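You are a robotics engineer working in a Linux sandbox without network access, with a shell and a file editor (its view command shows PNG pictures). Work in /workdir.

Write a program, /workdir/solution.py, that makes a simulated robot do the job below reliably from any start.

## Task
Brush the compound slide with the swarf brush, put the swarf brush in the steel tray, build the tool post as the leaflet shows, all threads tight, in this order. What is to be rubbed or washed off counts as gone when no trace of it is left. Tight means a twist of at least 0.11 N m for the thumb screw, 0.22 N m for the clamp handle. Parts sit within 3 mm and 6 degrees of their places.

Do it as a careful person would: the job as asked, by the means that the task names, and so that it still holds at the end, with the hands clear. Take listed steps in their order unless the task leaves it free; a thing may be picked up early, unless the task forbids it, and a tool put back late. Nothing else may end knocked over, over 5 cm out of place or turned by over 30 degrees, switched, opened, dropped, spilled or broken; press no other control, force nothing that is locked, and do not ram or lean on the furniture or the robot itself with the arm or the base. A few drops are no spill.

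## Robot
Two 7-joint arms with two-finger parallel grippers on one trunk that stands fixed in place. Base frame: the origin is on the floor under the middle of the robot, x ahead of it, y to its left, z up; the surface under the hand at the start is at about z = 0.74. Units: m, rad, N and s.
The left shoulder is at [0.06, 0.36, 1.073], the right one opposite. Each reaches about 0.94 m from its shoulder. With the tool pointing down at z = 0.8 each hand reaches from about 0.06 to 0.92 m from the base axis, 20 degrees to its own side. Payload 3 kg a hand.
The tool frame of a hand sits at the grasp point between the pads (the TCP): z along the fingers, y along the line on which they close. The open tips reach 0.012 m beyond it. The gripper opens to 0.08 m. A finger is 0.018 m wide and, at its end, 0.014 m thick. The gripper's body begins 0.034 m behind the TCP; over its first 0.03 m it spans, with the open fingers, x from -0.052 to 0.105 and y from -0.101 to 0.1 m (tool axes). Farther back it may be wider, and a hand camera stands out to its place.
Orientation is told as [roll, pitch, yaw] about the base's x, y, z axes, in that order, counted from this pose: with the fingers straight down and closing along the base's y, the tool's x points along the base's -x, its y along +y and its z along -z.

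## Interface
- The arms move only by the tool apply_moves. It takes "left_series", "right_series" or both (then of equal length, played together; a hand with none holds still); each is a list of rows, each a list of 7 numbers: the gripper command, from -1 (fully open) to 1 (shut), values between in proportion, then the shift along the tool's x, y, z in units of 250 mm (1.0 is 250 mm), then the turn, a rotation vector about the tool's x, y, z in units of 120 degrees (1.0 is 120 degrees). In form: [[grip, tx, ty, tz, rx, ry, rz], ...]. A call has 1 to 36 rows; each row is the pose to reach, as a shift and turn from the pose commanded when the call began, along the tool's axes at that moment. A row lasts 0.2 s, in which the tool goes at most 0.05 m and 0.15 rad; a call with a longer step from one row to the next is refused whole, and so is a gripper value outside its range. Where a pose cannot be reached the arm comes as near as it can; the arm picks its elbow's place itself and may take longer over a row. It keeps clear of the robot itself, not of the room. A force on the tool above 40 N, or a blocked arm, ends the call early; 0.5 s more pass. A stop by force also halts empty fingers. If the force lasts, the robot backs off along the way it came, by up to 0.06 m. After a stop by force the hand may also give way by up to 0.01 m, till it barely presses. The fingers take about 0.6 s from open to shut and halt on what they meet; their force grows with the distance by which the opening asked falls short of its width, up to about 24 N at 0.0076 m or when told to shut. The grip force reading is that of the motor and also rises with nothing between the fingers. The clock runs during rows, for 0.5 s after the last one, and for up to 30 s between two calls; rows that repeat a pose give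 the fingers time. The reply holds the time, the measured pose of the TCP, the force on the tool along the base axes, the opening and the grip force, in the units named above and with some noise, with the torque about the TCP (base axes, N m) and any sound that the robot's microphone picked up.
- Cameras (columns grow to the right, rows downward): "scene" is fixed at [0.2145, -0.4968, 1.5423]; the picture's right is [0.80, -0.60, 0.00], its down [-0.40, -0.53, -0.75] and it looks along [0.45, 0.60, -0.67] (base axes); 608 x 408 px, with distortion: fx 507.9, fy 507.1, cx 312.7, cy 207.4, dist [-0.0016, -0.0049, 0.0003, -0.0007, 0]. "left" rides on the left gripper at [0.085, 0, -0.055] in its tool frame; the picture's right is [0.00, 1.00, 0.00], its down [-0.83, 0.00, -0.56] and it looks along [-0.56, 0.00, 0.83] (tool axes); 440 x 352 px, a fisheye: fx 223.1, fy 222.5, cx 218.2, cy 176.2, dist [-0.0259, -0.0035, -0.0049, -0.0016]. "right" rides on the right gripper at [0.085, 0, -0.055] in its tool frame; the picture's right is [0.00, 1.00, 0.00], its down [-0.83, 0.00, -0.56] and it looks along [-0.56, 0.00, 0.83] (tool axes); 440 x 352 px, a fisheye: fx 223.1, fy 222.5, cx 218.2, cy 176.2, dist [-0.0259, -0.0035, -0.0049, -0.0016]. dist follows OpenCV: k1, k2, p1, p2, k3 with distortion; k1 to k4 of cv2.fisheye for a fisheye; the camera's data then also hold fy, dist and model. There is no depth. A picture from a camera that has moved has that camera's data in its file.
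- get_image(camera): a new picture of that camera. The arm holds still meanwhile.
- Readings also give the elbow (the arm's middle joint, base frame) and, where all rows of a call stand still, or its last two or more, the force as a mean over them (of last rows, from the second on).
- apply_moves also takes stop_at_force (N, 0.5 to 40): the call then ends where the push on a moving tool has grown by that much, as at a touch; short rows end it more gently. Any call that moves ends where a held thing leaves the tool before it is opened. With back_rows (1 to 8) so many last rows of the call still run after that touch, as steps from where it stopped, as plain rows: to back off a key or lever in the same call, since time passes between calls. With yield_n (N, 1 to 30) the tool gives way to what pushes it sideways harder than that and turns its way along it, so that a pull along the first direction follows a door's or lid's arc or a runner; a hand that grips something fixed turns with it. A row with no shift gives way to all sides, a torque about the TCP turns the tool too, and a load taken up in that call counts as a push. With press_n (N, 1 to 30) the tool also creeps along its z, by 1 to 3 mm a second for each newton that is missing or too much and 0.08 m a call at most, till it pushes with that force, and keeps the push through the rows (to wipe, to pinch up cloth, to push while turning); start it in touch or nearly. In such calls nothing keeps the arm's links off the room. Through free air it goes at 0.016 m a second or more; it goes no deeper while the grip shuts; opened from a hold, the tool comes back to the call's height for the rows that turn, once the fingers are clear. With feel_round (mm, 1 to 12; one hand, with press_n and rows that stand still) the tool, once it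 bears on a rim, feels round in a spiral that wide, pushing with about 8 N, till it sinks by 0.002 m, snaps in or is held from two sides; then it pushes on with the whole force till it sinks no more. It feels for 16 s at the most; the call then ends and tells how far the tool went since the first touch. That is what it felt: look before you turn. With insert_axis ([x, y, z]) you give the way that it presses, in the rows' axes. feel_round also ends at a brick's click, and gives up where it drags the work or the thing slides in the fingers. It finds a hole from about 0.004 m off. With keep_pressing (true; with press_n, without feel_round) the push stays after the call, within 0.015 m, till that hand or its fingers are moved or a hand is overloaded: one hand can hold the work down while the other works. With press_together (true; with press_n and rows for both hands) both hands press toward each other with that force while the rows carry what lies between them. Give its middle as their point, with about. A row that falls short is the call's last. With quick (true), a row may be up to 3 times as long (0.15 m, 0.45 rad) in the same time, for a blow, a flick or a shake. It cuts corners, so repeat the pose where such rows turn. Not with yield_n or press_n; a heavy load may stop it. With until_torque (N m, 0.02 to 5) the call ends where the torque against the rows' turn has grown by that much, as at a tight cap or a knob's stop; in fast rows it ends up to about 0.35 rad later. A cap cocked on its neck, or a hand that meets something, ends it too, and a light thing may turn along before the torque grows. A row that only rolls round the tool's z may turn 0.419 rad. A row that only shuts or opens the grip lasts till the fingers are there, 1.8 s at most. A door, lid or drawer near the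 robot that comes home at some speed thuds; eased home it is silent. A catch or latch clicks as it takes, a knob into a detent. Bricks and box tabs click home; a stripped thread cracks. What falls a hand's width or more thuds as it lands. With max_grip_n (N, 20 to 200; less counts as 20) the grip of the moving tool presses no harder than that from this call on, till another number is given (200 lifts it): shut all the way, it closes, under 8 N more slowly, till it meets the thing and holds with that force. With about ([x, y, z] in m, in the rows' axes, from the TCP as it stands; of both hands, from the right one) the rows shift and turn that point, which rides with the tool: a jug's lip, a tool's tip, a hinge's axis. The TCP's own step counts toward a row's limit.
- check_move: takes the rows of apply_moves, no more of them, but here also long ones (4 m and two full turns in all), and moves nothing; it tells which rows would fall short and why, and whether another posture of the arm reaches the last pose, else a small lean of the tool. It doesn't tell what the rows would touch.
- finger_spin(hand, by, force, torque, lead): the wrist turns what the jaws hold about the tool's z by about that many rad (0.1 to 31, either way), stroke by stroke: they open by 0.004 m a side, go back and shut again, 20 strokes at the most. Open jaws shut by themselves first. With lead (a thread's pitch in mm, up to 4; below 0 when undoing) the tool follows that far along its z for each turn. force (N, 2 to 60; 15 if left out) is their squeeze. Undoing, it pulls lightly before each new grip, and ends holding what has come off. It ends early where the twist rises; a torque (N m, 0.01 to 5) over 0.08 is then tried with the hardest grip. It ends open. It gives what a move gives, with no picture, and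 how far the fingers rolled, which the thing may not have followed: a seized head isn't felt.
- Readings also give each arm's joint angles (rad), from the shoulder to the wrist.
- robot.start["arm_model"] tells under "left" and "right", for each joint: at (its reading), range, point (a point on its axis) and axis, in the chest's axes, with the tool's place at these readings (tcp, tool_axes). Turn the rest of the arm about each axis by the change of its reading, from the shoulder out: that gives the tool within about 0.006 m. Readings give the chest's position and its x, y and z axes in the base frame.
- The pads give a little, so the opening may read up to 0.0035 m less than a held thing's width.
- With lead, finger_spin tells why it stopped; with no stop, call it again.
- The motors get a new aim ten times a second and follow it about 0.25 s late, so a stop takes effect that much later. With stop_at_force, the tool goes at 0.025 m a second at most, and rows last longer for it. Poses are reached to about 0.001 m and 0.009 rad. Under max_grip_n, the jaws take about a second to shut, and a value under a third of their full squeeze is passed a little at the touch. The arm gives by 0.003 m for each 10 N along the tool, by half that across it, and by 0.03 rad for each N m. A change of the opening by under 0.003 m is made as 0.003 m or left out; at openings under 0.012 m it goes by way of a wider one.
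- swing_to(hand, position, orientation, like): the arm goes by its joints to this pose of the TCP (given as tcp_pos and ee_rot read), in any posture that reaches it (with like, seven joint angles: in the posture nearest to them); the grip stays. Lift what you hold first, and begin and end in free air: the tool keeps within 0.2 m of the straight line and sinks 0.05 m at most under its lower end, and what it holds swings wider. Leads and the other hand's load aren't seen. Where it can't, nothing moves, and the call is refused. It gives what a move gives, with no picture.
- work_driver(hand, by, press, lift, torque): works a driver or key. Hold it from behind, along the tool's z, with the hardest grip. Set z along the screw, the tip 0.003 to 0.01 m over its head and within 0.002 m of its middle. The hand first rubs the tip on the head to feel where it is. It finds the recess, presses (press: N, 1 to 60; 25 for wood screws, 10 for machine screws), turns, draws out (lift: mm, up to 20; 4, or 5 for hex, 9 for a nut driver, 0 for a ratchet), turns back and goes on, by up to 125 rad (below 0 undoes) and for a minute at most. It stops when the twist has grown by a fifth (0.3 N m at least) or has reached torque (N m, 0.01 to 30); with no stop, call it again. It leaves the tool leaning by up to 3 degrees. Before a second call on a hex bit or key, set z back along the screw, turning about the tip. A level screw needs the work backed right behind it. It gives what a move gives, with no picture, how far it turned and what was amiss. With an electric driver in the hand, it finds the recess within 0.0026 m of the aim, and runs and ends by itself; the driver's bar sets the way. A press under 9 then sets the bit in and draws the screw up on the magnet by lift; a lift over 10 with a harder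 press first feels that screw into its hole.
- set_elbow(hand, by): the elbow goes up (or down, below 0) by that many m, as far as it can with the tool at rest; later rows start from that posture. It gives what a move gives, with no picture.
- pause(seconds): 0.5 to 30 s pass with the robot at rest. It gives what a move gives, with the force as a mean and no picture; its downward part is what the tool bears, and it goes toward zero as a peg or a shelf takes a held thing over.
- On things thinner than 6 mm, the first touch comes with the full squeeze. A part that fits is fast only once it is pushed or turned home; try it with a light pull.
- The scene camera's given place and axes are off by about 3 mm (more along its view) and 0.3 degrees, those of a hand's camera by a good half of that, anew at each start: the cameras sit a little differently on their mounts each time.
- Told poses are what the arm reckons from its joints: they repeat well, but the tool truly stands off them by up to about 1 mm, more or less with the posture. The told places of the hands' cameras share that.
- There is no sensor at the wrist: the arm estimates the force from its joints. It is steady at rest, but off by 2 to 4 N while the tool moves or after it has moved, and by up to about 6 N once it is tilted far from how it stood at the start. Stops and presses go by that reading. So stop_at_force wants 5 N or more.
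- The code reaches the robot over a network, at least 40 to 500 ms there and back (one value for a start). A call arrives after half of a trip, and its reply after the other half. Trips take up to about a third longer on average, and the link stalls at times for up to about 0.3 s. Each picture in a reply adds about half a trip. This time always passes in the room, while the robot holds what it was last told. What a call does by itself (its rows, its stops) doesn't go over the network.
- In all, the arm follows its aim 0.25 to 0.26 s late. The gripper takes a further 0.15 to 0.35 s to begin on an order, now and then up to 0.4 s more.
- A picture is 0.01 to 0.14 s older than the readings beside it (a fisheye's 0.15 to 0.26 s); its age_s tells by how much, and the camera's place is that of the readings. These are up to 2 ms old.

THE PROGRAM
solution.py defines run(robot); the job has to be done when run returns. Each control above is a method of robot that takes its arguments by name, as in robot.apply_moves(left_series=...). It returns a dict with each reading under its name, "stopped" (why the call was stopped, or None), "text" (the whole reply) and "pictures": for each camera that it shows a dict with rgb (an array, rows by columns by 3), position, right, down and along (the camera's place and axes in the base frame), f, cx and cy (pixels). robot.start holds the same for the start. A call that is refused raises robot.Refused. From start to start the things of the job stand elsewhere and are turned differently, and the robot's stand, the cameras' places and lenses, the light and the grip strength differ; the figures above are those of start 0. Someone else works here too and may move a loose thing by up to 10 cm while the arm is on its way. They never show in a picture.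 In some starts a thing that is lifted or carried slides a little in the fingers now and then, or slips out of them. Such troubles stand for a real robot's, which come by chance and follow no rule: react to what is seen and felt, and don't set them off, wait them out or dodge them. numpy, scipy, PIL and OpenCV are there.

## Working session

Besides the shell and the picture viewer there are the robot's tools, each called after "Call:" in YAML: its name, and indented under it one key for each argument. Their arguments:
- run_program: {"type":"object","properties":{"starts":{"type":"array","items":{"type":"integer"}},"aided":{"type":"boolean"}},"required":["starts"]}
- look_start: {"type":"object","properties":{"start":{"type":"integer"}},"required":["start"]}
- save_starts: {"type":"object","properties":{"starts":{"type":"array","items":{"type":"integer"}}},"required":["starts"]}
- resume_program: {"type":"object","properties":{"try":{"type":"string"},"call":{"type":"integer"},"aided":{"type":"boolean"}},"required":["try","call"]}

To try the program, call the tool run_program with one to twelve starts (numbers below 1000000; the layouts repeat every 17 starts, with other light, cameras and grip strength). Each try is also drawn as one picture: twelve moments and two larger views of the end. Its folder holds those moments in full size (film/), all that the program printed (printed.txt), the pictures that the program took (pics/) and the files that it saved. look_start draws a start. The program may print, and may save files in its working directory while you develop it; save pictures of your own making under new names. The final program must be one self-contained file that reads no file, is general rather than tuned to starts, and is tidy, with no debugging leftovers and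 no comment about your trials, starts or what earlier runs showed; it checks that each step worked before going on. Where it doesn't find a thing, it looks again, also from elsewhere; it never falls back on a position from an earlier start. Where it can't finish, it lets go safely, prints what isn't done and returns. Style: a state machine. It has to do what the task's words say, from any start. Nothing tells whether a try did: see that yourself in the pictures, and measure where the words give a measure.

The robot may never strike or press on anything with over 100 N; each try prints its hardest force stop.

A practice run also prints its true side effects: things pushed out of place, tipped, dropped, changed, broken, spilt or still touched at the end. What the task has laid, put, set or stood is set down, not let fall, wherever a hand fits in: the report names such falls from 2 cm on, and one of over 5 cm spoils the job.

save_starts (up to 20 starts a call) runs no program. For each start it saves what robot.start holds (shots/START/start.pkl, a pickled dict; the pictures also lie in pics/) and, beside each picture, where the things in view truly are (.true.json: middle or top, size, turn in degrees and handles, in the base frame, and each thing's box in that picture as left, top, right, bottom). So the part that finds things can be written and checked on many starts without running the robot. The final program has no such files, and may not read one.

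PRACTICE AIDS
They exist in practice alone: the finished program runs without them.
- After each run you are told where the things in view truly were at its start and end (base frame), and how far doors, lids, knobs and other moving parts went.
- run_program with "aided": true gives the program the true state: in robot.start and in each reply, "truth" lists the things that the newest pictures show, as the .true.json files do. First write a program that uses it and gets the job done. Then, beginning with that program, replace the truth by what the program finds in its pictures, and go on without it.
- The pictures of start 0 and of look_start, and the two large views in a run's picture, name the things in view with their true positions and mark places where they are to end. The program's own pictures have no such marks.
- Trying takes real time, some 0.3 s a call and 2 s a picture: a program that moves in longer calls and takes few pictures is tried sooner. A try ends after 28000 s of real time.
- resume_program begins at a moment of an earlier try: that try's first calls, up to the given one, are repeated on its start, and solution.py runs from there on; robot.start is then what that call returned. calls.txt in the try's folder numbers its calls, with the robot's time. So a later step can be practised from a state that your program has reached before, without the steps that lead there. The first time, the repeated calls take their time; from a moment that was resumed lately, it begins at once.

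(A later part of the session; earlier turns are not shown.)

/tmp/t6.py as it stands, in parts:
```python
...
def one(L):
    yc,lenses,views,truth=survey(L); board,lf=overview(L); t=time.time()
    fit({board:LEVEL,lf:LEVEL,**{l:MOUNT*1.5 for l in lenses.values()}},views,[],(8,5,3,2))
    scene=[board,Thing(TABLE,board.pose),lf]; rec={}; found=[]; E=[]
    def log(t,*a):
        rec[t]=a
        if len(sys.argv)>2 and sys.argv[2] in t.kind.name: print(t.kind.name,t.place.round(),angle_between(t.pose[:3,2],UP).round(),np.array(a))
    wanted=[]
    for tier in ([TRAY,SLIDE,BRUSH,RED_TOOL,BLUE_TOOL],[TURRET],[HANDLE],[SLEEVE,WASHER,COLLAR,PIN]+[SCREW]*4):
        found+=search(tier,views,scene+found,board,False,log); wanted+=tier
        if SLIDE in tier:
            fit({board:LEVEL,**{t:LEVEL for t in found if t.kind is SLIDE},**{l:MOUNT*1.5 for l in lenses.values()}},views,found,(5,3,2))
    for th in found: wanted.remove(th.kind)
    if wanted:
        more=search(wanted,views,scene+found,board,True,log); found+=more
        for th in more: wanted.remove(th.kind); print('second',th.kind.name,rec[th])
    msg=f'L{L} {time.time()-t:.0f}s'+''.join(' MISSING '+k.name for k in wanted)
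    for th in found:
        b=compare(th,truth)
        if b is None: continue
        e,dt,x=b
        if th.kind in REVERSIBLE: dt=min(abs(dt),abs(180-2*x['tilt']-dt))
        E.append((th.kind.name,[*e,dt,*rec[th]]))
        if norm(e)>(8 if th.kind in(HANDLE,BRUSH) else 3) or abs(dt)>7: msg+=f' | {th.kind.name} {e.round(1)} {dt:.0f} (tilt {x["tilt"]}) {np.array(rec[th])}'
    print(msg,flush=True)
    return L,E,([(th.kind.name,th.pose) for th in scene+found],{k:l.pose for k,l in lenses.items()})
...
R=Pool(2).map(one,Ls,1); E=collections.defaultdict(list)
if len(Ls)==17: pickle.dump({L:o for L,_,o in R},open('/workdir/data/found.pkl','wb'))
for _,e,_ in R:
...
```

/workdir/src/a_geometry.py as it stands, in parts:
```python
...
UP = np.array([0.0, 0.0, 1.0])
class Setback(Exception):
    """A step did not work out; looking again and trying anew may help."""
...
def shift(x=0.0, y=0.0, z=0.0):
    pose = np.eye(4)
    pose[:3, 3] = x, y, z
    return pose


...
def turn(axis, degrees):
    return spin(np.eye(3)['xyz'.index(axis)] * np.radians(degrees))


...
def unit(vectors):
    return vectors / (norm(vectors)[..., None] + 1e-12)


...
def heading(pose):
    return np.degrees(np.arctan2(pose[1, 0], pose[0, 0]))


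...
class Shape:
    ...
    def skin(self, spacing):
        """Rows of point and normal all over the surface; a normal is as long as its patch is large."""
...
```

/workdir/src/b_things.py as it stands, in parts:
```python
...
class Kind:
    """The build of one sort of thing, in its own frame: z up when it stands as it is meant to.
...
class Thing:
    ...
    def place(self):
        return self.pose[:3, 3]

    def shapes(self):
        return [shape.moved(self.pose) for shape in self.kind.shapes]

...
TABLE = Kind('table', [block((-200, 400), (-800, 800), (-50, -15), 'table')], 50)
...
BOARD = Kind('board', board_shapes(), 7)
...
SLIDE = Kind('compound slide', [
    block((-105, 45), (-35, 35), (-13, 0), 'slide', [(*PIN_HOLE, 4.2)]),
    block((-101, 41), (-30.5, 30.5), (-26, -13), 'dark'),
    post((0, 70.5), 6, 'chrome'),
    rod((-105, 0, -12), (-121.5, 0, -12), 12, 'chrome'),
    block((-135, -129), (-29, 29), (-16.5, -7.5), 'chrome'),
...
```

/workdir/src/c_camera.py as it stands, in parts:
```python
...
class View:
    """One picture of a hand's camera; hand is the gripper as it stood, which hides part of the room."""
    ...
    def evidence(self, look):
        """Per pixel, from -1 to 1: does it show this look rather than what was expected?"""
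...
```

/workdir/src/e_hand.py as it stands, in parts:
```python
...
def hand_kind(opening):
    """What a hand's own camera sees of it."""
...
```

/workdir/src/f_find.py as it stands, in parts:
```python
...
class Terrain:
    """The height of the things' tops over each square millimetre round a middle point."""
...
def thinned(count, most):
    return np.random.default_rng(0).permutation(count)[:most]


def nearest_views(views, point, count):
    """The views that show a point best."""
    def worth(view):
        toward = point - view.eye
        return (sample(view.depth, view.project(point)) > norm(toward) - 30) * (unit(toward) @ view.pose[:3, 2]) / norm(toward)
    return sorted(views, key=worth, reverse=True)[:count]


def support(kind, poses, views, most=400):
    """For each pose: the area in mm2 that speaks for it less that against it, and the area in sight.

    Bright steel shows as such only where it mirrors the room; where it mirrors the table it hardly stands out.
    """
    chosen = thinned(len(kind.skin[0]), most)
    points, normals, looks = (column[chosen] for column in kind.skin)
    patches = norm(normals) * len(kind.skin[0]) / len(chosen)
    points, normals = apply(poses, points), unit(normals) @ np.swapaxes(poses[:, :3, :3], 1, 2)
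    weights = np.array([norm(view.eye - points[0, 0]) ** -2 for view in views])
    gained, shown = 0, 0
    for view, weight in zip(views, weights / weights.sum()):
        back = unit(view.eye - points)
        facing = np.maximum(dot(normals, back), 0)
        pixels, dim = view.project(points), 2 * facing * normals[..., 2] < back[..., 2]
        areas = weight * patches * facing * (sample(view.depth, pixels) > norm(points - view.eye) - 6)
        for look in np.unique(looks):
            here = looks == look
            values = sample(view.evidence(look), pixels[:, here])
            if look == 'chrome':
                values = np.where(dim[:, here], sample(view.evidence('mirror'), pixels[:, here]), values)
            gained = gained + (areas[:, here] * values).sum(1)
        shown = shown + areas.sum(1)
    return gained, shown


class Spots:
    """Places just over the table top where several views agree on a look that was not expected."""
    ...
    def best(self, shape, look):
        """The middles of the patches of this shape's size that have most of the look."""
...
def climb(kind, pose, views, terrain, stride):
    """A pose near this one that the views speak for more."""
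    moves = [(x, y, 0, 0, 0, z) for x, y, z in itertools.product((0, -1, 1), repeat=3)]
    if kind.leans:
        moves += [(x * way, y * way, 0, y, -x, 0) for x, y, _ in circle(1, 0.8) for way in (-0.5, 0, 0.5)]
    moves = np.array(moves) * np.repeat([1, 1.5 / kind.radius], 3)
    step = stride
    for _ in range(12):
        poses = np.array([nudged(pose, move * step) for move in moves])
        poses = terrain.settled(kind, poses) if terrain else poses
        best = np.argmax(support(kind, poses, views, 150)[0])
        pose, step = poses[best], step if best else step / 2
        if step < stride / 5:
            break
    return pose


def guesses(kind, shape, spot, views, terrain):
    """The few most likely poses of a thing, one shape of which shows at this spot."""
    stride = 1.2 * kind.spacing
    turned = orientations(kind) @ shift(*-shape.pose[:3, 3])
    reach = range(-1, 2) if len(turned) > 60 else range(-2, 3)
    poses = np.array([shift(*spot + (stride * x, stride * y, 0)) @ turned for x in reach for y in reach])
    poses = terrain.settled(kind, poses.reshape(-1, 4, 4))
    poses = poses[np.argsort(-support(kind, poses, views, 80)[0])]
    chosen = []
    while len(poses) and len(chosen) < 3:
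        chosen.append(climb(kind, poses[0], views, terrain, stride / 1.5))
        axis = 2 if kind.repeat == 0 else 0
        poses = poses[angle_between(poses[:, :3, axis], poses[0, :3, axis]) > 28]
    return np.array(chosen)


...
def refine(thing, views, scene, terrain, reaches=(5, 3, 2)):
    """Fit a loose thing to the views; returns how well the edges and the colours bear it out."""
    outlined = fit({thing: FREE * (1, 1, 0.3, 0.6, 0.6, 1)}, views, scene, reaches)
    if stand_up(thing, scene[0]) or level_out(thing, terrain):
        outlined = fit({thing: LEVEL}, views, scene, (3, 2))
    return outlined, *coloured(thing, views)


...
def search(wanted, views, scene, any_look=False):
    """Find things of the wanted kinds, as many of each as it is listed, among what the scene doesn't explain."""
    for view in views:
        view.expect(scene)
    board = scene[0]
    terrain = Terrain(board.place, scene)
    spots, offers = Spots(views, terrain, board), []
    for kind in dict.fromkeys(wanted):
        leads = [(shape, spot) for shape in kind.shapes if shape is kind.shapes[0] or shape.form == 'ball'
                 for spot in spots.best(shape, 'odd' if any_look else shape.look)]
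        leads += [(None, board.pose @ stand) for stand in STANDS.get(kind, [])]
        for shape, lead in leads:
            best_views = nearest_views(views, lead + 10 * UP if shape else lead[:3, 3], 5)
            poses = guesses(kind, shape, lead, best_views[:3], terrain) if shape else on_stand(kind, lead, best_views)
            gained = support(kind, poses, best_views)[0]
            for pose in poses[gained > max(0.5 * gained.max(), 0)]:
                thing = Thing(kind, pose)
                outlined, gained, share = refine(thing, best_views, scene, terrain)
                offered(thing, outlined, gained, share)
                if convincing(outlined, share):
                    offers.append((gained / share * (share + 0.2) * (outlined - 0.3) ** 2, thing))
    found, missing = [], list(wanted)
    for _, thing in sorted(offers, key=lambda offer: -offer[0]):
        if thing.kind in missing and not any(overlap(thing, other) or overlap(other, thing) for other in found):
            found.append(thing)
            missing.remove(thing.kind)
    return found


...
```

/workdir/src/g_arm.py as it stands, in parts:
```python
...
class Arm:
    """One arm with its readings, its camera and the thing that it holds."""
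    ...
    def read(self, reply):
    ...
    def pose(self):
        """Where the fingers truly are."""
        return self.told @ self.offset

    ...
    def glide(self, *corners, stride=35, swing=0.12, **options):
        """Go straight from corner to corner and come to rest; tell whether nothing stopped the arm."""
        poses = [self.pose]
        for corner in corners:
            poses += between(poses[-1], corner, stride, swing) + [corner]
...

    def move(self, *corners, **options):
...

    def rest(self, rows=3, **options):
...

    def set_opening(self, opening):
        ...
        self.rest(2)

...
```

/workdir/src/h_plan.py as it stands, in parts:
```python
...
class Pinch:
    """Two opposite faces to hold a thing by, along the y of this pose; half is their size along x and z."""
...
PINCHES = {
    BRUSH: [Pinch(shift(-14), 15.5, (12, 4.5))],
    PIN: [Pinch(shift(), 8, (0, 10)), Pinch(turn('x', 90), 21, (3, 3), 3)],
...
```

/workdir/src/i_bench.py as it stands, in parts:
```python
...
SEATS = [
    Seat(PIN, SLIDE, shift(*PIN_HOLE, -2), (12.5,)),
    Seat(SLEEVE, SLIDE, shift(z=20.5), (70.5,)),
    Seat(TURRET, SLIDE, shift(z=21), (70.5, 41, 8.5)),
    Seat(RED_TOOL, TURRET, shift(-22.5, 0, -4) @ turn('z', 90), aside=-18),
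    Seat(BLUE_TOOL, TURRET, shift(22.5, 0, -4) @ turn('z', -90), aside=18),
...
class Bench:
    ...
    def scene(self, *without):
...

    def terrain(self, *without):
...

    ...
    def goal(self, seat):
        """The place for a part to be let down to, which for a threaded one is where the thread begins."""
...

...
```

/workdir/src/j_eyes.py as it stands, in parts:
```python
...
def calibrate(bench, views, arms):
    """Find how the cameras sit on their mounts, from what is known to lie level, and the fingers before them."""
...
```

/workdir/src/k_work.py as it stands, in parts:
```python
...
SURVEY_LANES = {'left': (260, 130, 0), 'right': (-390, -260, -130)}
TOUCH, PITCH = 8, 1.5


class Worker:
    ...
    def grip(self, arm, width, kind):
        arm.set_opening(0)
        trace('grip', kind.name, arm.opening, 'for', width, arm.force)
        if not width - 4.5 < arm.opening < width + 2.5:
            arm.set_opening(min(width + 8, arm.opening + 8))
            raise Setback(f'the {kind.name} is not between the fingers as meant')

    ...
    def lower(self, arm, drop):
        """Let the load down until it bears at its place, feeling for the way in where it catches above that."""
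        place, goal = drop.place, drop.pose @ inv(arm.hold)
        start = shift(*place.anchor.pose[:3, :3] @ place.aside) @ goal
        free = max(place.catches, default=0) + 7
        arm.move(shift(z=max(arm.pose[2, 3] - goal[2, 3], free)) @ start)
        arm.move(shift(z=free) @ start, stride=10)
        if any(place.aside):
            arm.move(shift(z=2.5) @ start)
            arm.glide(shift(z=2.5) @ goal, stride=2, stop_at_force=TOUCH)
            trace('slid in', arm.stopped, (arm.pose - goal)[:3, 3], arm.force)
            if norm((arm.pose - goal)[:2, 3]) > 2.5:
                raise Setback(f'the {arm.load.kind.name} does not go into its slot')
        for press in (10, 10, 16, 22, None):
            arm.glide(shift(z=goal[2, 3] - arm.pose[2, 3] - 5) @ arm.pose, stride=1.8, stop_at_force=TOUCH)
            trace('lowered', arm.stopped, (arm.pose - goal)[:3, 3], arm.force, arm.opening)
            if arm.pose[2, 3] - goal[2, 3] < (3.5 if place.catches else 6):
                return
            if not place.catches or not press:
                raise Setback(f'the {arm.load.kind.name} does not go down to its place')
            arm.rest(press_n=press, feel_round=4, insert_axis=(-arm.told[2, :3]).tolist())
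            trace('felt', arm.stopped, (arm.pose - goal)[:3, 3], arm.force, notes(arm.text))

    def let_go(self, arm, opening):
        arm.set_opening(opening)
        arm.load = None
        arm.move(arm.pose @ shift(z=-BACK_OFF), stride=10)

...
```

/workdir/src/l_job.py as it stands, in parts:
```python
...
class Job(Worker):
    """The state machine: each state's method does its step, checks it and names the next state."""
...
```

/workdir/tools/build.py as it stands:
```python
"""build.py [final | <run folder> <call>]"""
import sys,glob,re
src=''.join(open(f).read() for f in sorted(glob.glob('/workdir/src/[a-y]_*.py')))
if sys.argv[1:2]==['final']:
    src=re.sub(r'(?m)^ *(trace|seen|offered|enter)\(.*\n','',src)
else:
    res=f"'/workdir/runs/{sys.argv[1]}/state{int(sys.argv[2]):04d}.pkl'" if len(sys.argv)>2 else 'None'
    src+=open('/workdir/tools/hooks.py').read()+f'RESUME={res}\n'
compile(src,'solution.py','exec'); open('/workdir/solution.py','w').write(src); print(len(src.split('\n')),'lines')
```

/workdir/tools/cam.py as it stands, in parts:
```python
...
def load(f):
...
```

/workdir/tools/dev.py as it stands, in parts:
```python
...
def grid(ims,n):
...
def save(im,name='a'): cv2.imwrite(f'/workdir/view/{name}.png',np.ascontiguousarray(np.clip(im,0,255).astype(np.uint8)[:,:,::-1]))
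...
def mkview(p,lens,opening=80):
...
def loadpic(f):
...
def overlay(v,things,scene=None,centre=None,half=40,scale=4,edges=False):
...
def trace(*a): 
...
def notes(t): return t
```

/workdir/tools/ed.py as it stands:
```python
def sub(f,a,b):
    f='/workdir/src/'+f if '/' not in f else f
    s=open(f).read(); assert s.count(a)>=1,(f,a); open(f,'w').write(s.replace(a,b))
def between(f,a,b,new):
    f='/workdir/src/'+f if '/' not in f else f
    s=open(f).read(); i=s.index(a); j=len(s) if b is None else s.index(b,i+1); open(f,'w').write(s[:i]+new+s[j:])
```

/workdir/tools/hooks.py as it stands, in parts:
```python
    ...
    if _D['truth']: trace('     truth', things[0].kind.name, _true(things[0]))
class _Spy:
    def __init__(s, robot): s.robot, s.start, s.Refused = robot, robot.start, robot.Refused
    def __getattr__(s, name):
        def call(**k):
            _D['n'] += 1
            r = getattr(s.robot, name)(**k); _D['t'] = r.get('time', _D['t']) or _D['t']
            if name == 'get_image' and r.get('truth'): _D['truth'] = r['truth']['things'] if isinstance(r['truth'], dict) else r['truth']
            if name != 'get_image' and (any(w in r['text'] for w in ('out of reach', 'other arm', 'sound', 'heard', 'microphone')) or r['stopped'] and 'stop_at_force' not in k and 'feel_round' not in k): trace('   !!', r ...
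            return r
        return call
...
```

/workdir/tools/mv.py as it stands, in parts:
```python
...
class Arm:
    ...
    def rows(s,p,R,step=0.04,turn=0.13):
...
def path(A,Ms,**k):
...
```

```bash
cd /workdir; cut -c1-220 runs/020_start0/log.txt | head -75; ls runs/020_start0 | head -40
```

```text
[0 0s] ==== ORIENT  real 0s
[0 0s] board [744.79 112.21 755.  ] -0.12 48.780804 0.58
[0 0s] ==== SURVEY index pin real 0s
[31 64s] calibration left [ 0.54  0.35  2.27 -0.33 -0.03 -0.12] pads [0.41 0.29 1.18] [0.2  0.13 0.08]
[31 64s] calibration right [ 1.73  1.12 -0.42 -0.09  0.1   0.09] pads [0.09 0.21 0.84] [0.19 0.17 0.11]
[31 64s] calibration left [ 0.57  0.48  2.17 -0.3  -0.02 -0.1 ] pads [0.38 0.32 1.09] [0.21 0.14 0.08]
[31 64s] calibration right [ 1.66  1.3  -0.45 -0.05  0.11  0.07] pads [0.   0.17 0.8 ] [0.19 0.17 0.11]
[31 64s] calibration left [ 0.51  0.96  2.13 -0.2   0.01 -0.11] pads [0.11 0.31 0.95] [0.2  0.14 0.08]
[31 64s] calibration right [ 1.81  1.38 -0.52 -0.03  0.07  0.1 ] pads [-0.02  0.23  0.74] [0.19 0.18 0.11]
[31 64s] found 9 missing ['spacing collar', 'index pin', 'thumb screw']
[31 64s] ==== BRUSH index pin real 77s
[31 64s] pick swarf brush left cost 0.45 at pick 0.19 flaw 0.04 arrival 0.07 tilt 19.29 grasp [-15.88   0.     5.17] [ 0.34  0.   -0.94] 15.5 28.6
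[38 111s] confirm swarf brush 0.61 0.58 [-0.17  0.85  0.89  2.31  2.99  0.76]
[38 111s]      truth swarf brush err [-0.4  2.2  2.6] tilt 3/1 yaw -89/-90.0 z 0.768 
[38 111s] pick swarf brush left cost 0.27 at pick 0.15 flaw 0.04 arrival 0.07 tilt 16.95 grasp [-15.88   0.     5.17] [ 0.34  0.   -0.94] 15.5 28.6
[43 121s] grip swarf brush 23.2 for 15.5 [-1.   0.   0.5]
[44 123s] SETBACK the swarf brush is not between the fingers as meant
[44 123s] ==== RECOVER index pin real 115s
[45 125s] ==== SURVEY index pin real 117s
[75 186s] confirm tray 0.77 0.69 [-0.02  0.28 -0.01  0.    0.    0.  ]
[75 186s]      truth tray 
[75 186s] confirm swarf brush 0.61 0.62 [-0.21  8.83 -0.95 -3.1  -1.46 -1.06]
[75 186s]      truth swarf brush err [-0.1  2.1  0. ] tilt 0/1 yaw -90/-90.0 z 0.768 
[75 186s] confirm blue tool 0.85 0.73 [-0.41  0.1  -0.13  0.85  0.09  0.09]
[75 186s]      truth blue tool err [ 0.7 -0.5 -0.3] tilt 1/0 yaw -0/-90.0 z 0.768 
[75 186s] confirm red tool 0.76 0.75 [-0.18  0.09  0.15  1.07 -0.01  0.2 ]
[75 186s]      truth red tool err [-0.3  0.  -0.2] tilt 1/0 yaw -180/90.0 z 0.768 
[75 186s] confirm tool turret 0.83 0.75 [-0.3   0.08  0.   -0.    0.   -0.04]
[75 186s]      truth tool turret err [ 0.4 -0.7 -0. ] tilt 0/0 yaw -175/-174.0 z 0.776 
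[75 186s] confirm clamp handle 0.7 0.57 [-0.25 -0.04  0.14  0.39  0.55  0.  ]
[75 186s]      truth clamp handle err [-0.5 -0.3 -0.7] tilt 4/4 yaw -0/0.0 z 0.781 
[75 186s] confirm centre sleeve 0.72 0.7 [-0.28 -0.26  0.    0.    0.    0.  ]
[75 186s]      truth centre sleeve err [-0.5 -0.5 -0.5] tilt 0/0 yaw 25/130.0 z 0.776 
[75 186s] confirm thrust washer 0.71 0.57 [-0.12  0.04  0.07 -0.    0.   -0.01]
[75 186s]      truth thrust washer err [-0.8  0.  -0.4] tilt 0/0 yaw -80/-90.0 z 0.764 
[75 186s] confirm compound slide 0.75 0.75 [ 0.02 -0.   -0.    0.    0.   -0.13]
[75 186s]      truth compound slide err [0.1 0.6 0.3] tilt 0/0 yaw 90/-90.0 z 0.803 
[75 186s] found 15 missing []
[75 186s] ==== SECURE index pin real 173s
[75 186s] pick thumb screw right cost 0.76 at pick 0.14 flaw 0.16 arrival 0.44 tilt 14.57 grasp [2.75 0.   4.76] [-0.5   0.   -0.87] 18.0 31.1
[80 207s] confirm thumb screw 0.63 0.28 [ 1.25 -0.26 -1.03  0.53  0.26 -0.05]
[80 207s]      truth thumb screw err [ 0.6 -1.1 -1.4] tilt 45/51 yaw -75/123.0 z 0.756 
[80 207s] pick thumb screw right cost 1.05 at pick 0.39 flaw 0.16 arrival 0.44 tilt 15.15 grasp [2.75 0.   4.76] [-0.5   0.   -0.87] 18.0 31.1
[85 217s] grip thumb screw 16.8 for 18.0 [0.6 0.1 0.8]
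[87 219s] hold thumb screw 0.7 [-0.42  0.01 -0.84 -0.   -4.79 -0.  ] opening 16.8
[87 219s]      truth thumb screw err [-0.3 -0.5  0.1] tilt 49/51 yaw 127/123.0 z 0.787 
[87 219s] drop goal 0.61 [660.08 135.8  791.03] tilt 34.77 run 0
[89 224s] hold thumb screw 0.8 [ 0.02  0.07  0.74 -0.01  3.74 -0.  ] opening 16.8
[89 224s]      truth thumb screw err [ 1.7  0.2 -0.1] tilt 3/2 yaw 180/177.0 z 0.804 
[92 229s] lowered stopped in row 7 (right hand): the force on the tool changed by as much as was asked; the commanded pose now lies on the row's line, as far along as the tool got [-0.19 -0.02 15.88] [0.6 0.6 0.6] 16.8
[93 247s] felt None [ 3.41  2.08 11.88] [-1.8  2.   5.3] the right tool went since the first touch: [0.0034, 0.0019, -0.0039]
[94 248s] lowered stopped in row 5 (right hand): the force on the tool changed by as much as was asked; the commanded pose now lies on the row's line, as far along as the tool got [ 4.81  0.58 11.18] [0.3 2.1 1.2] 17.0
[95 266s] felt None [ 5.11 -0.82  5.58] [1.7 1.  5.9] the right tool went since the first touch: [0.0009, -0.0013, -0.0059]
[96 268s] lowered stopped in row 5 (right hand): the force on the tool changed by as much as was asked; the commanded pose now lies on the row's line, as far along as the tool got [ 7.92 -1.01  2.38] [-1.   2.6 -1.4] 16.
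[98 271s] ==== BRUSH index pin real 302s
[98 271s] pick swarf brush left cost 0.77 at pick 0.2 flaw 0.34 arrival 0.07 tilt 20.0 grasp [-17.08   0.     8.46] [ 0.34  0.   -0.94] 15.5 28.6
[105 289s] confirm swarf brush 0.62 0.54 [ 0.47 -0.36 -0.02  0.    0.    0.49]
[105 289s]      truth swarf brush err [0.2 1.7 0. ] tilt 0/1 yaw -90/-90.0 z 0.768 
[105 289s] pick swarf brush left cost 0.65 at pick 0.2 flaw 0.34 arrival 0.07 tilt 20.0 grasp [-17.08   0.     8.46] [ 0.34  0.   -0.94] 15.5 28.6
[110 299s] grip swarf brush 23.2 for 15.5 [-0.3 -0.7  0.3]
[111 301s] SETBACK the swarf brush is not between the fingers as meant
[111 301s] ==== RECOVER index pin real 325s
[112 303s] ==== SURVEY index pin real 327s
[142 365s] confirm tray 0.76 0.6 [ 0.2  -0.03 -0.01  0.    0.    0.04]
[142 365s]      truth tray err [ 0.5 -0.8 -0. ] tilt 0/0 yaw 180/-90.0 z 0.764 
[142 365s] confirm swarf brush 0.53 0.48 [ 0.27  2.9   0.41 -0.52 -0.76 -1.15]
[142 365s]      truth swarf brush err [ 0.  -5.4  0.2] tilt 1/1 yaw -91/-90.0 z 0.768 
[142 365s] confirm blue tool 0.83 0.78 [ 0.15  0.1   0.22  0.95 -0.13 -0.02]
[142 365s]      truth blue tool err [ 0.9 -0.4 -0.1] tilt 2/0 yaw -0/-90.0 z 0.768 
[142 365s] confirm red tool 0.75 0.77 [ 0.2  -0.11  0.19 -0.4  -0.01 -0.26]
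[142 365s]      truth red tool err [-0.1 -0.1 -0. ] tilt 1/0 yaw 180/90.0 z 0.768 
[142 365s] confirm tool turret 0.79 0.71 [ 0.1   0.18  0.    0.   -0.   -0.02]
[142 365s]      truth tool turret err [ 0.5 -0.5 -0. ] tilt 0/0 yaw -175/-174.0 z 0.776 
[142 365s] confirm clamp handle 0.69 0.55 [0.49 0.22 0.25 0.78 1.44 0.05]
[142 365s]      truth clamp handle err [ 0.2 -0.1 -0.3] tilt 5/6 yaw -0/0.0 z 0.78 
calls.txt
film
film.png
log.txt
pics
printed.txt
solution.py
state0000.pkl
state0031.pkl
state0044.pkl
state0045.pkl
state0075.pkl
state0098.pkl
state0111.pkl
state0112.pkl
state0142.pkl
state0155.pkl
state0156.pkl
state0186.pkl
state0199.pkl
state0200.pkl
state0230.pkl
state0237.pkl
v0038_confirm_brush_0.png
v0075_confirm_brush_2.png
v0075_confirm_handle_6.png
v0075_confirm_sleeve_7.png
v0075_confirm_slide_9.png
v0075_confirm_tool_3.png
v0075_confirm_tool_4.png
v0075_confirm_tray_1.png
v0075_confirm_turret_5.png
v0075_confirm_washer_8.png
v0080_confirm_screw_10.png
v0087_hold_screw_11.png
v0089_hold_screw_12.png
v0105_confirm_brush_13.png
v0142_confirm_brush_15.png
v0142_confirm_collar_23.png
v0142_confirm_handle_19.png
```

```bash
cd /workdir; cat > tools/cat.py <<'E'
"""cat.py ncol files... -> view/a.png"""
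import sys,cv2,numpy as np
n=int(sys.argv[1]); ims=[cv2.imread(f) for f in sys.argv[2:]]
for im,f in zip(ims,sys.argv[2:]): cv2.putText(im,f.split('/')[-1][:-4],(2,12),0,0.42,(255,255,255),1)
W=n*320; rows=[[]]
for im in ims:
    if rows[-1] and sum(i.shape[1] for i in rows[-1])+im.shape[1]>W: rows.append([])
    rows[-1].append(im)
out=[]
for r in rows:
    h=max(i.shape[0] for i in r); x=np.hstack([np.pad(i,((0,h-i.shape[0]),(0,0),(0,0))) for i in r]); out.append(np.pad(x,((0,0),(0,max(W-x.shape[1],0)),(0,0)))[:,:W])
cv2.imwrite('/workdir/view/a.png',np.vstack(out))
E
cd runs/020_start0; python3 ../../tools/cat.py 4 v0038* v0080* v0087* v0089* v0105*
```

```text
(no output)
```

View /workdir/view/a.png

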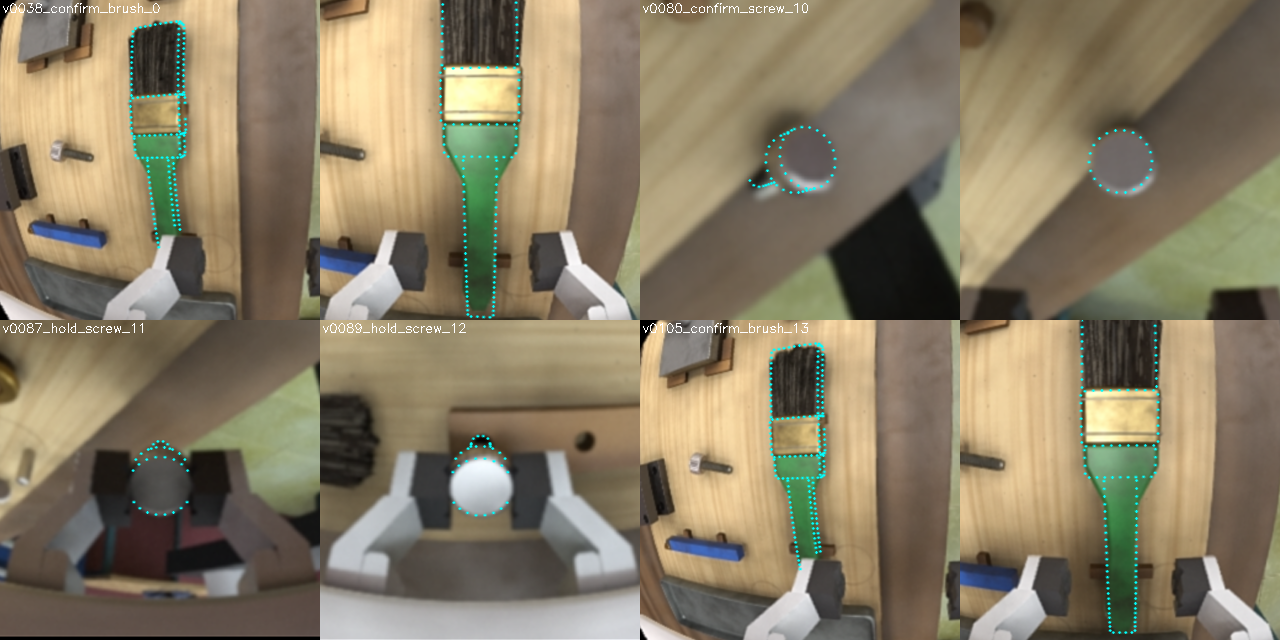

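```bash
cd /workdir; export OMP_NUM_THREADS=1 OPENBLAS_NUM_THREADS=1
cat >> tools/dev.py <<'E'
import builtins; builtins._G=globals()
_SHARED = {f'k{k.name}': k for k in globals().copy().values() if isinstance(k, Kind)} | {f's{i}': s for i, s in enumerate(SEATS)}
def state(run,n):
    u=pickle.Unpickler(open(f'/workdir/runs/{run}/state{n:04d}.pkl','rb')); u.persistent_load=lambda n: None if n=='robot' else _SHARED[n]
    job=Job.__new__(Job); d,name=u.load(); job.__dict__.update(d); return job
def pics(run,job,a,b,opening=80):
    out=[]
    for f in sorted(glob.glob(f'/workdir/runs/{run}/pics/*.png')):
        n,side=os.path.basename(f)[:-4].split('_')[:2]
        if a<=int(n)<=b and side!='scene':
            arm=job.arms[side=='right']; v=mkview(loadpic(f),arm.lens,opening); v.n=int(n); out.append(v)
    return sorted(out,key=lambda v:v.n)
E
ls runs/020_start0/pics | head -30 | tr '\n' ' '
cat > /tmp/t15.py <<'E'
exec(open('/workdir/tools/dev.py').read())
job=state('020_start0',0); vs=pics('020_start0',job,1,31); print([v.n for v in vs])
b=job.bench; calibrate(b,vs,job.arms); print(b.board.place,b.leaflet.place)
def offered(t,*a):
    if t.kind is SLIDE: print(t.place,heading(t.pose),np.array(a))
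print([t.kind.name for t in search([SLIDE],vs,b.scene())])
save(grid([overlay(v,[b.board],scale=0.7) for v in vs],4))
E
python3 /tmp/t15.py
```

```text
000_left.json 000_left.png 000_right.json 000_right.png 000_scene.json 000_scene.png 005_left.json 005_left.png 008_left.json 008_left.png 010_left.json 010_left.png 014_left.json 014_left.png 017_left.json 017_left.png 019_left.json 019_left.png 026_right.json 026_right.png 028_right.json 028_right.png 031_right.json 031_right.png 035_right.json 035_right.png 038_right.json 038_right.png 040_right.json 040_right.png [5, 8, 10, 14, 17, 19, 26, 28, 31]
calibration left [ 0.34  0.54  2.22 -0.28  0.01 -0.18] pads [-0.25 -0.18  0.73] [0.03 0.05 0.06]
calibration right [ 1.23  1.18  0.17 -0.16  0.13  0.06] pads [-0.34  1.21  0.24] [0.03 0.01 0.01]
[745.17 115.06 755.  ] [913.    56.33 740.  ]
[761.2  133.28 785.01] 107.32228960851572 [   0.29 3958.29    0.39]
[779.04  58.77 783.91] -80.83536306255571 [   0.31 5063.19    0.47]
[779.31 134.54 780.33] 87.37689182264378 [   0.5  6632.07    0.7 ]
['compound slide']
```

View /workdir/view/a.png

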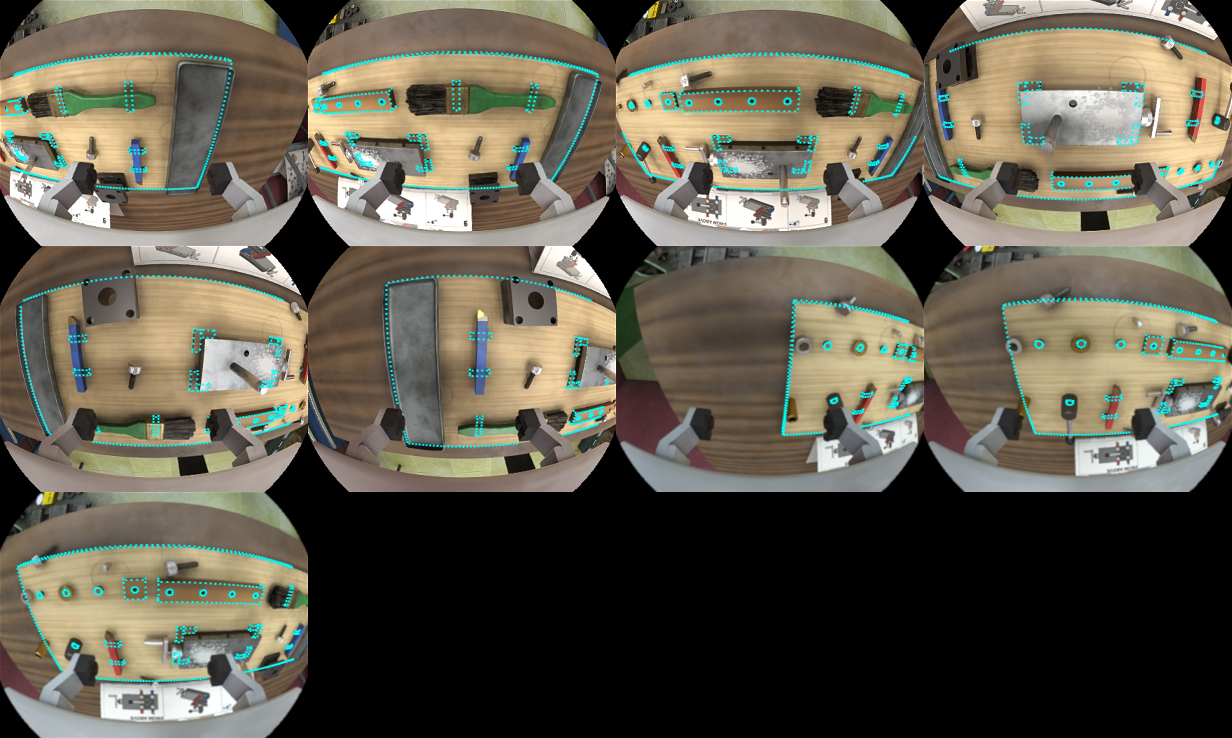

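```bash
cd /workdir; export OMP_NUM_THREADS=1 OPENBLAS_NUM_THREADS=1
python3 - <<'E'
exec(open('tools/ed.py').read())
sub('/workdir/tools/hooks.py',"class _Spy:","""_view = Arm.view; _meta = open('views.pkl', 'wb')
def _logged_view(arm, picture=None):
    v = _view(arm, picture)
    pickle.dump(dict(n=_D['n'], side=arm.side, told=v.told, rgb=cv2.imencode('.png', v.rgb.round().astype(np.uint8))[1], hand=arm.pose, opening=arm.opening, hold=arm.hold, load=arm.load and arm.load.kind.name, lens=arm.lens.pose, truth=_D['truth']), _meta); _meta.flush()
    return v
Arm.view = _logged_view
class _Spy:""")
between('/workdir/tools/dev.py',"def pics(",None,'''def pics(run,job,a,b):
    out=[]; f=open(f'/workdir/runs/{run}/views.pkl','rb')
    while f.peek(1):
        m=pickle.load(f)
        if a<=m['n']<=b:
            v=View.__new__(View); v.lens=job.arms[m['side']=='right'].lens; v.hand=Thing(hand_kind(m['opening']),m['hand']); v.told=m['told']; v.rgb=cv2.imdecode(m['rgb'],1).astype(np.float32); v.n=m['n']; v.m=m; out.append(v)
    return out
''')
sub('f_find.py',"refine(thing, best_views, scene, terrain)","refine(thing, best_views, scene, terrain, (14, 9, 5, 3, 2) if kind.radius > 100 else (5, 3, 2))")
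sub('h_plan.py',"BRUSH: [Pinch(shift(-14), 15.5, (12, 4.5))]","BRUSH: [Pinch(shift(-14), 24, (12, 4.5))]")
sub('k_work.py',"arm.set_opening(min(width + 8, arm.opening + 8))","arm.set_opening(max(width, arm.opening) + 6)")
s=open('/tmp/t6.py').read()
s=s.replace("    def log(t,*a):","    global offered\n    def offered(t,*a):").replace(",board,False,log)",",False)").replace(",board,True,log)",",True)").replace("pickle.dump({L:o","0 and pickle.dump({L:o")
open('/tmp/t6.py','w').write(s)
E
cat > /tmp/t15.py <<'E'
exec(open('/workdir/tools/dev.py').read())
job=state('020_start0',0); fs=[f for f in sorted(glob.glob('/workdir/runs/020_start0/pics/*.png')) if '000_' not in f]
def offered(t,*a):
    if t.kind is SLIDE: print(t.place,heading(t.pose),np.array(a))
vs=[mkview(loadpic(f),job.arms['right' in f].lens) for f in fs[:12]]
b=job.bench; calibrate(b,vs,job.arms); print(b.board.place,b.leaflet.place)
print([t.kind.name for t in search([SLIDE],vs,b.scene())])
E
python3 /tmp/t15.py; timeout 500 python3 /tmp/t6.py | cut -c1-200
```

```text
calibration left [ 0.54  0.35  2.26 -0.32 -0.02 -0.12] pads [-0.15 -0.1   0.8 ] [0.05 0.06 0.07]
calibration right [ 1.73  1.12 -0.42 -0.09  0.1   0.09] pads [0.03 1.62 0.01] [0.04 0.01 0.05]
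[744.97 115.29 755.  ] [912.25  56.55 740.  ]
[761.59 133.85 781.  ] 100.84683986220124 [   0.3  5460.67    0.51]
[779.76  57.94 783.56] -84.28866494304948 [   0.28 5393.7     0.5 ]
[763.22  59.41 786.04] -95.20904724260112 [   0.33 5502.54    0.5 ]
[]
L0 19s
L1 20s
L2 20s
L3 20s
L4 20s | thumb screw [-0.5  1.   0.4] 7 (tilt 80) [  0.7  229.09   0.55]
L5 19s
L6 21s | blue tool [ 0.1 -3.3  0.5] 2 (tilt 0) [  0.53 772.3    0.6 ]
L7 21s
L8 21s
L9 21s
L10 19s
L11 21s
L12 21s
L13 21s
L14 20s
L15 21s
L16 22s
tray            17 med [-0.3 -0.4 -0.   0. ] mad [0.7 0.9 0.  0. ] min [0.58, 10407.62, 0.6] med [0.73, 11294.54, 0.66]
compound slide  17 med [0.  0.7 0.3 0. ] mad [0.5 0.5 0.  0. ] min [0.59, 7175.92, 0.67] med [0.71, 7619.44, 0.71]
red tool        17 med [-0.  -0.1 -0.   0.3] mad [0.4 0.5 0.5 0.2] min [0.73, 1014.49, 0.69] med [0.79, 1110.77, 0.75]
swarf brush     17 med [-0.4  1.7  0.5 -0. ] mad [0.7 0.7 0.4 0.5] min [0.53, 2457.36, 0.58] med [0.61, 2578.88, 0.61]
blue tool       17 med [ 0.1 -0.4 -0.   0.6] mad [0.8 0.7 0.8 0.5] min [0.53, 772.3, 0.6] med [0.8, 959.27, 0.75]
tool turret     17 med [-0.2 -0.3 -0.   0. ] mad [0.5 0.7 0.  0. ] min [0.63, 1512.98, 0.32] med [0.78, 3638.66, 0.72]
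clamp handle    17 med [ 0.  -0.2 -0.3 -0.4] mad [0.5 0.5 0.3 0.3] min [0.61, 575.65, 0.37] med [0.75, 862.96, 0.58]
centre sleeve   17 med [ 0.  -0.3 -0.5  0. ] mad [0.5 0.6 0.  0. ] min [0.74, 334.58, 0.54] med [0.78, 422.47, 0.67]
spacing collar  17 med [-0.  -0.  -0.2  0. ] mad [0.5 0.3 0.  0. ] min [0.65, 123.7, 0.29] med [0.82, 291.39, 0.58]
thrust washer   17 med [-0.4 -0.1 -0.3  0. ] mad [0.5 0.3 0.1 0. ] min [0.71, 185.03, 0.4] med [0.78, 217.49, 0.48]
thumb screw     68 med [0.  0.1 0.  0.2] mad [0.6 0.7 0.  0. ] min [0.54, 135.42, 0.33] med [0.71, 243.73, 0.58]
index pin       17 med [-0.2 -0.1  0.5  0. ] mad [0.8 0.6 0.  0. ] min [0.59, 32.11, 0.3] med [0.69, 52.38, 0.49]
```

```bash
cd /workdir; export OMP_NUM_THREADS=1 OPENBLAS_NUM_THREADS=1
python3 - <<'E'
exec(open('tools/ed.py').read())
sub('f_find.py',"    spots, offers = Spots(views, terrain, board), []\n    for kind in dict.fromkeys(wanted):\n","""    bare = Terrain(board.place, [Thing(Kind('board', BOARD.shapes[:1] + TABLE.shapes), board.pose)])
    spots, offers = Spots(views, terrain, board), []
    for kind in dict.fromkeys(wanted):
        ground = bare if kind.radius > 130 else terrain
""")
sub('f_find.py',"best_views[:3], terrain) if shape","best_views[:3], ground) if shape")
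E
python3 /tmp/t15.py; timeout 500 python3 /tmp/t6.py 6,0,3,9 | cut -c1-200
```

```text
calibration left [ 0.54  0.35  2.26 -0.32 -0.02 -0.12] pads [-0.15 -0.1   0.8 ] [0.05 0.06 0.07]
calibration right [ 1.73  1.12 -0.42 -0.09  0.1   0.09] pads [0.03 1.62 0.01] [0.04 0.01 0.05]
[744.97 115.29 755.  ] [912.25  56.55 740.  ]
[758.09 130.54 784.28] 104.75443478698816 [   0.28 4633.72    0.43]
[775.57  60.54 778.91] -77.37313066813773 [   0.27 5415.52    0.5 ]
[769.24  51.99 777.03] -90.56152666526975 [   0.38 6191.21    0.57]
[]
L6 24s | blue tool [ 0.1 -3.3  0.5] 2 (tilt 0) [  0.53 772.3    0.6 ]
L0 25s
L9 24s
L3 27s
```

```bash
cd /workdir; export OMP_NUM_THREADS=1 OPENBLAS_NUM_THREADS=1
cat >> /tmp/t15.py <<'E'
T=b.terrain(); sp=Spots(vs,T,b.board).best(SLIDE.shapes[0],'slide'); print(sp)
bv=nearest_views(vs,sp[0]+10*UP,5); print([vs.index(v) for v in bv])
true=shift(770,135,781)@turn('z',90)
bare = Terrain(b.board.place, [Thing(Kind('board', BOARD.shapes[:1] + TABLE.shapes), b.board.pose)])
P=np.concatenate([guesses(SLIDE,SLIDE.shapes[0],sp[0],bv[:3],bare),true[None]])
for p in P: print(p[:3,3],heading(p))
for m in (80,150,400,2000): print(m,support(SLIDE,P,bv[:3],m)[0],support(SLIDE,P,bv,m)[0])
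save(grid([np.hstack([v.rgb,np.dstack([v.evidence('slide')*127+128]*3)]) for v in bv[:3]],1)[::1,::1])
E
python3 /tmp/t15.py | tail -12
```

```text
[769.24  51.99 777.03] -90.56152666526975 [   0.38 6191.21    0.57]
[]
[array([770.93,  99.  , 755.  ])]
[3, 9, 2, 4, 8]
[757.67 128.19 781.  ] 110.51203510039389
[782.19  62.81 781.  ] -72.56017550196948
[770.72  57.46 781.  ] -88.2231926909403
[770. 135. 781.] 89.99999999999999
80 [7668.25 8360.48 7187.7  9025.64] [6900.43 7334.89 6240.09 7613.49]
150 [7954.58 8990.92 8748.36 9998.36] [7016.81 7816.8  7554.47 8504.39]
400 [5349.12 5876.94 7267.16 8722.62] [4678.21 5172.04 6326.41 7700.5 ]
2000 [4435.45 4960.01 6192.96 8301.41] [3854.76 4330.61 5467.47 7424.82]
```

```bash
cd /workdir; export OMP_NUM_THREADS=1 OPENBLAS_NUM_THREADS=1
python3 - <<'E'
exec(open('tools/ed.py').read())
sub('f_find.py',"chosen = thinned(len(kind.skin[0]), most)","chosen = thinned(len(kind.skin[0]), int(detail * max(kind.radius, 40)))")
sub('f_find.py',"def support(kind, poses, views, most=400):","def support(kind, poses, views, detail=10):")
sub('f_find.py',"support(kind, poses, views, 150)","support(kind, poses, views, 3.75)")
sub('f_find.py',"support(kind, poses, views, 80)","support(kind, poses, views, 2)")
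between('k_work.py',"        for press in (10, 10, 16, 22, None):","    def let_go",'''        across = unit(arm.pose[:3, 1] * (1, 1, 0))
        aims = iter(PECKS @ [np.cross(across, UP), across])
        for _ in range(len(PECKS) + 3):
            height = self.sink(arm, goal)
            if height < (3.5 if place.catches else 6):
                return
            if not place.catches:
                break
            if min(abs(height - catch) for catch in place.catches) < 2.5:
                aim = goal[:3, 3] + next(aims, 0 * UP) + (height + 2.5) * UP
                arm.move(shift(z=2.5) @ arm.pose, shift(*aim - goal[:3, 3]) @ goal)
            else:
                arm.rest(press_n=14, feel_round=2, insert_axis=(-arm.told[2, :3]).tolist())
                trace('felt', arm.stopped, (arm.pose - goal)[:3, 3], arm.force, notes(arm.text))
                if arm.pose[2, 3] - goal[2, 3] > height - 1:
                    break
        raise Setback(f'the {arm.load.kind.name} does not go down to its place')

    def sink(self, arm, goal):
        """Go slowly down until the load bears, or a little past the goal; returns the height over that."""
        arm.glide(shift(z=goal[2, 3] - arm.pose[2, 3] - 5) @ arm.pose, stride=1.5, stop_at_force=TOUCH)
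        trace('sank', (arm.stopped or 'free')[:18], (arm.pose - goal)[:3, 3], arm.force, arm.opening)
        return arm.pose[2, 3] - goal[2, 3]

''')
sub('k_work.py',"TOUCH, PITCH = 8, 1.5\n","""TOUCH, PITCH = 7, 1.5
# Where else to try when a part lands on a rim: along the line of sight, which is less sure, and across it.
PECKS = np.array(sorted(itertools.product(np.arange(-4, 5) * 0.9, np.arange(-2, 3) * 0.8), key=lambda at: np.hypot(at[0], 1.7 * at[1]))[1:31])
""")
E
python3 /tmp/t15.py | head -8 | tail -5; python3 tools/build.py
```

```text
[770.63 134.69 780.99] 89.68608252934787 [   0.71 7136.87    0.68]
[770.39  74.58 780.99] -90.11431171594889 [   0.43 5898.5     0.55]
[769.72  53.92 779.1 ] -90.21647817444317 [   0.39 5508.92    0.52]
['compound slide']
[array([770.93,  99.  , 755.  ])]
1987 lines
```

Call:
run_program:
  starts: [0]
  aided: true

```text
start 0: the program ran to its end; ended at 266 s after 98 calls; force stops 0; side effects: post brush is still touched; picture: runs/021_start0/film.png
truly, at the start (base frame, m): swarf brush middle [0.66, 0.3, 0.768], turned -90.0 degrees; compound slide middle [0.77, 0.074, 0.803], turned -90.0 degrees; post tray top [0.745, 0.437, 0.759], turned -90.0 degrees; index pin middle [0.626, -0.073, 0.765], turned -56.0 degrees; centre sleeve middle [0.771, -0.24, 0.776], turned 130.0 degrees; tool turret middle [0.853, 0.29, 0.776], turned -174.0 degrees; blue turning tool middle [0.783, 0.347, 0.768], turned -90.0 degrees; red turning tool middle [0.782, -0.085, 0.768], turned 90.0 degrees; thrust washer middle [0.66, -0.143, 0.764], turned -90.0 degrees; spacing collar middle [0.66, -0.232, 0.762], turned -120.0 degrees; thumb screw middle [0.871, -0.027, 0.762], turned -71.0 degrees; thumb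 screw middle [0.599, -0.172, 0.756], turned 123.0 degrees; thumb screw middle [0.628, 0.019, 0.762], turned 149.0 degrees; thumb screw middle [0.749, 0.269, 0.762], turned 117.0 degrees; clamp handle middle [0.8, -0.16, 0.781], turned 0.0 degrees; green brush bristles middle [0.66, 0.199, 0.769], turned to 0.6 degrees (shut 0.0, open 50.0)
truly, at the end (base frame, m): swarf brush middle [0.484, 0.5, 1.053], turned 179.0 degrees; compound slide middle [0.77, 0.074, 0.803], turned -90.0 degrees; post tray top [0.745, 0.437, 0.759], turned -90.0 degrees; index pin middle [0.626, -0.073, 0.765], turned -56.0 degrees; centre sleeve middle [0.771, -0.24, 0.776], turned 130.0 degrees; tool turret middle [0.853, 0.29, 0.776], turned -174.0 degrees; blue turning tool middle [0.783, 0.347, 0.768], turned -90.0 degrees; red turning tool middle [0.782, -0.085, 0.768], turned 90.0 degrees; thrust washer middle [0.66, -0.143, 0.764], turned -90.0 degrees; spacing collar middle [0.66, -0.232, 0.762], turned -120.0 degrees; thumb screw middle [0.871, -0.027, 0.762], turned -71.0 degrees; thumb screw middle [0.66, 0.137, 0.776], turned -159.0 degrees; thumb screw middle [0.628, 0.019, 0.762], turned 149.0 degrees; thumb screw middle [0.749, 0.269, 0.762], turned 117.0 degrees; clamp handle middle [0.801, -0.16, 0.779], turned 0.0 degrees; green brush bristles middle [0.384, 0.502, 1.037], turned to 0.5 degrees (shut 0.0, open 50.0)
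truly, parts that move: green brush bristles turns from 0 (shut) to 50 (open) degrees: 0.6 at the start, -6.1 to 0.6 on the way, 0.5 at the end
stow: no place is found to put the swarf brush
recover: no place is found to put the swarf brush
recover: no place is found to put the swarf brush
recover: no place is found to put the swarf brush
recover: no place is found to put the swarf brush
```

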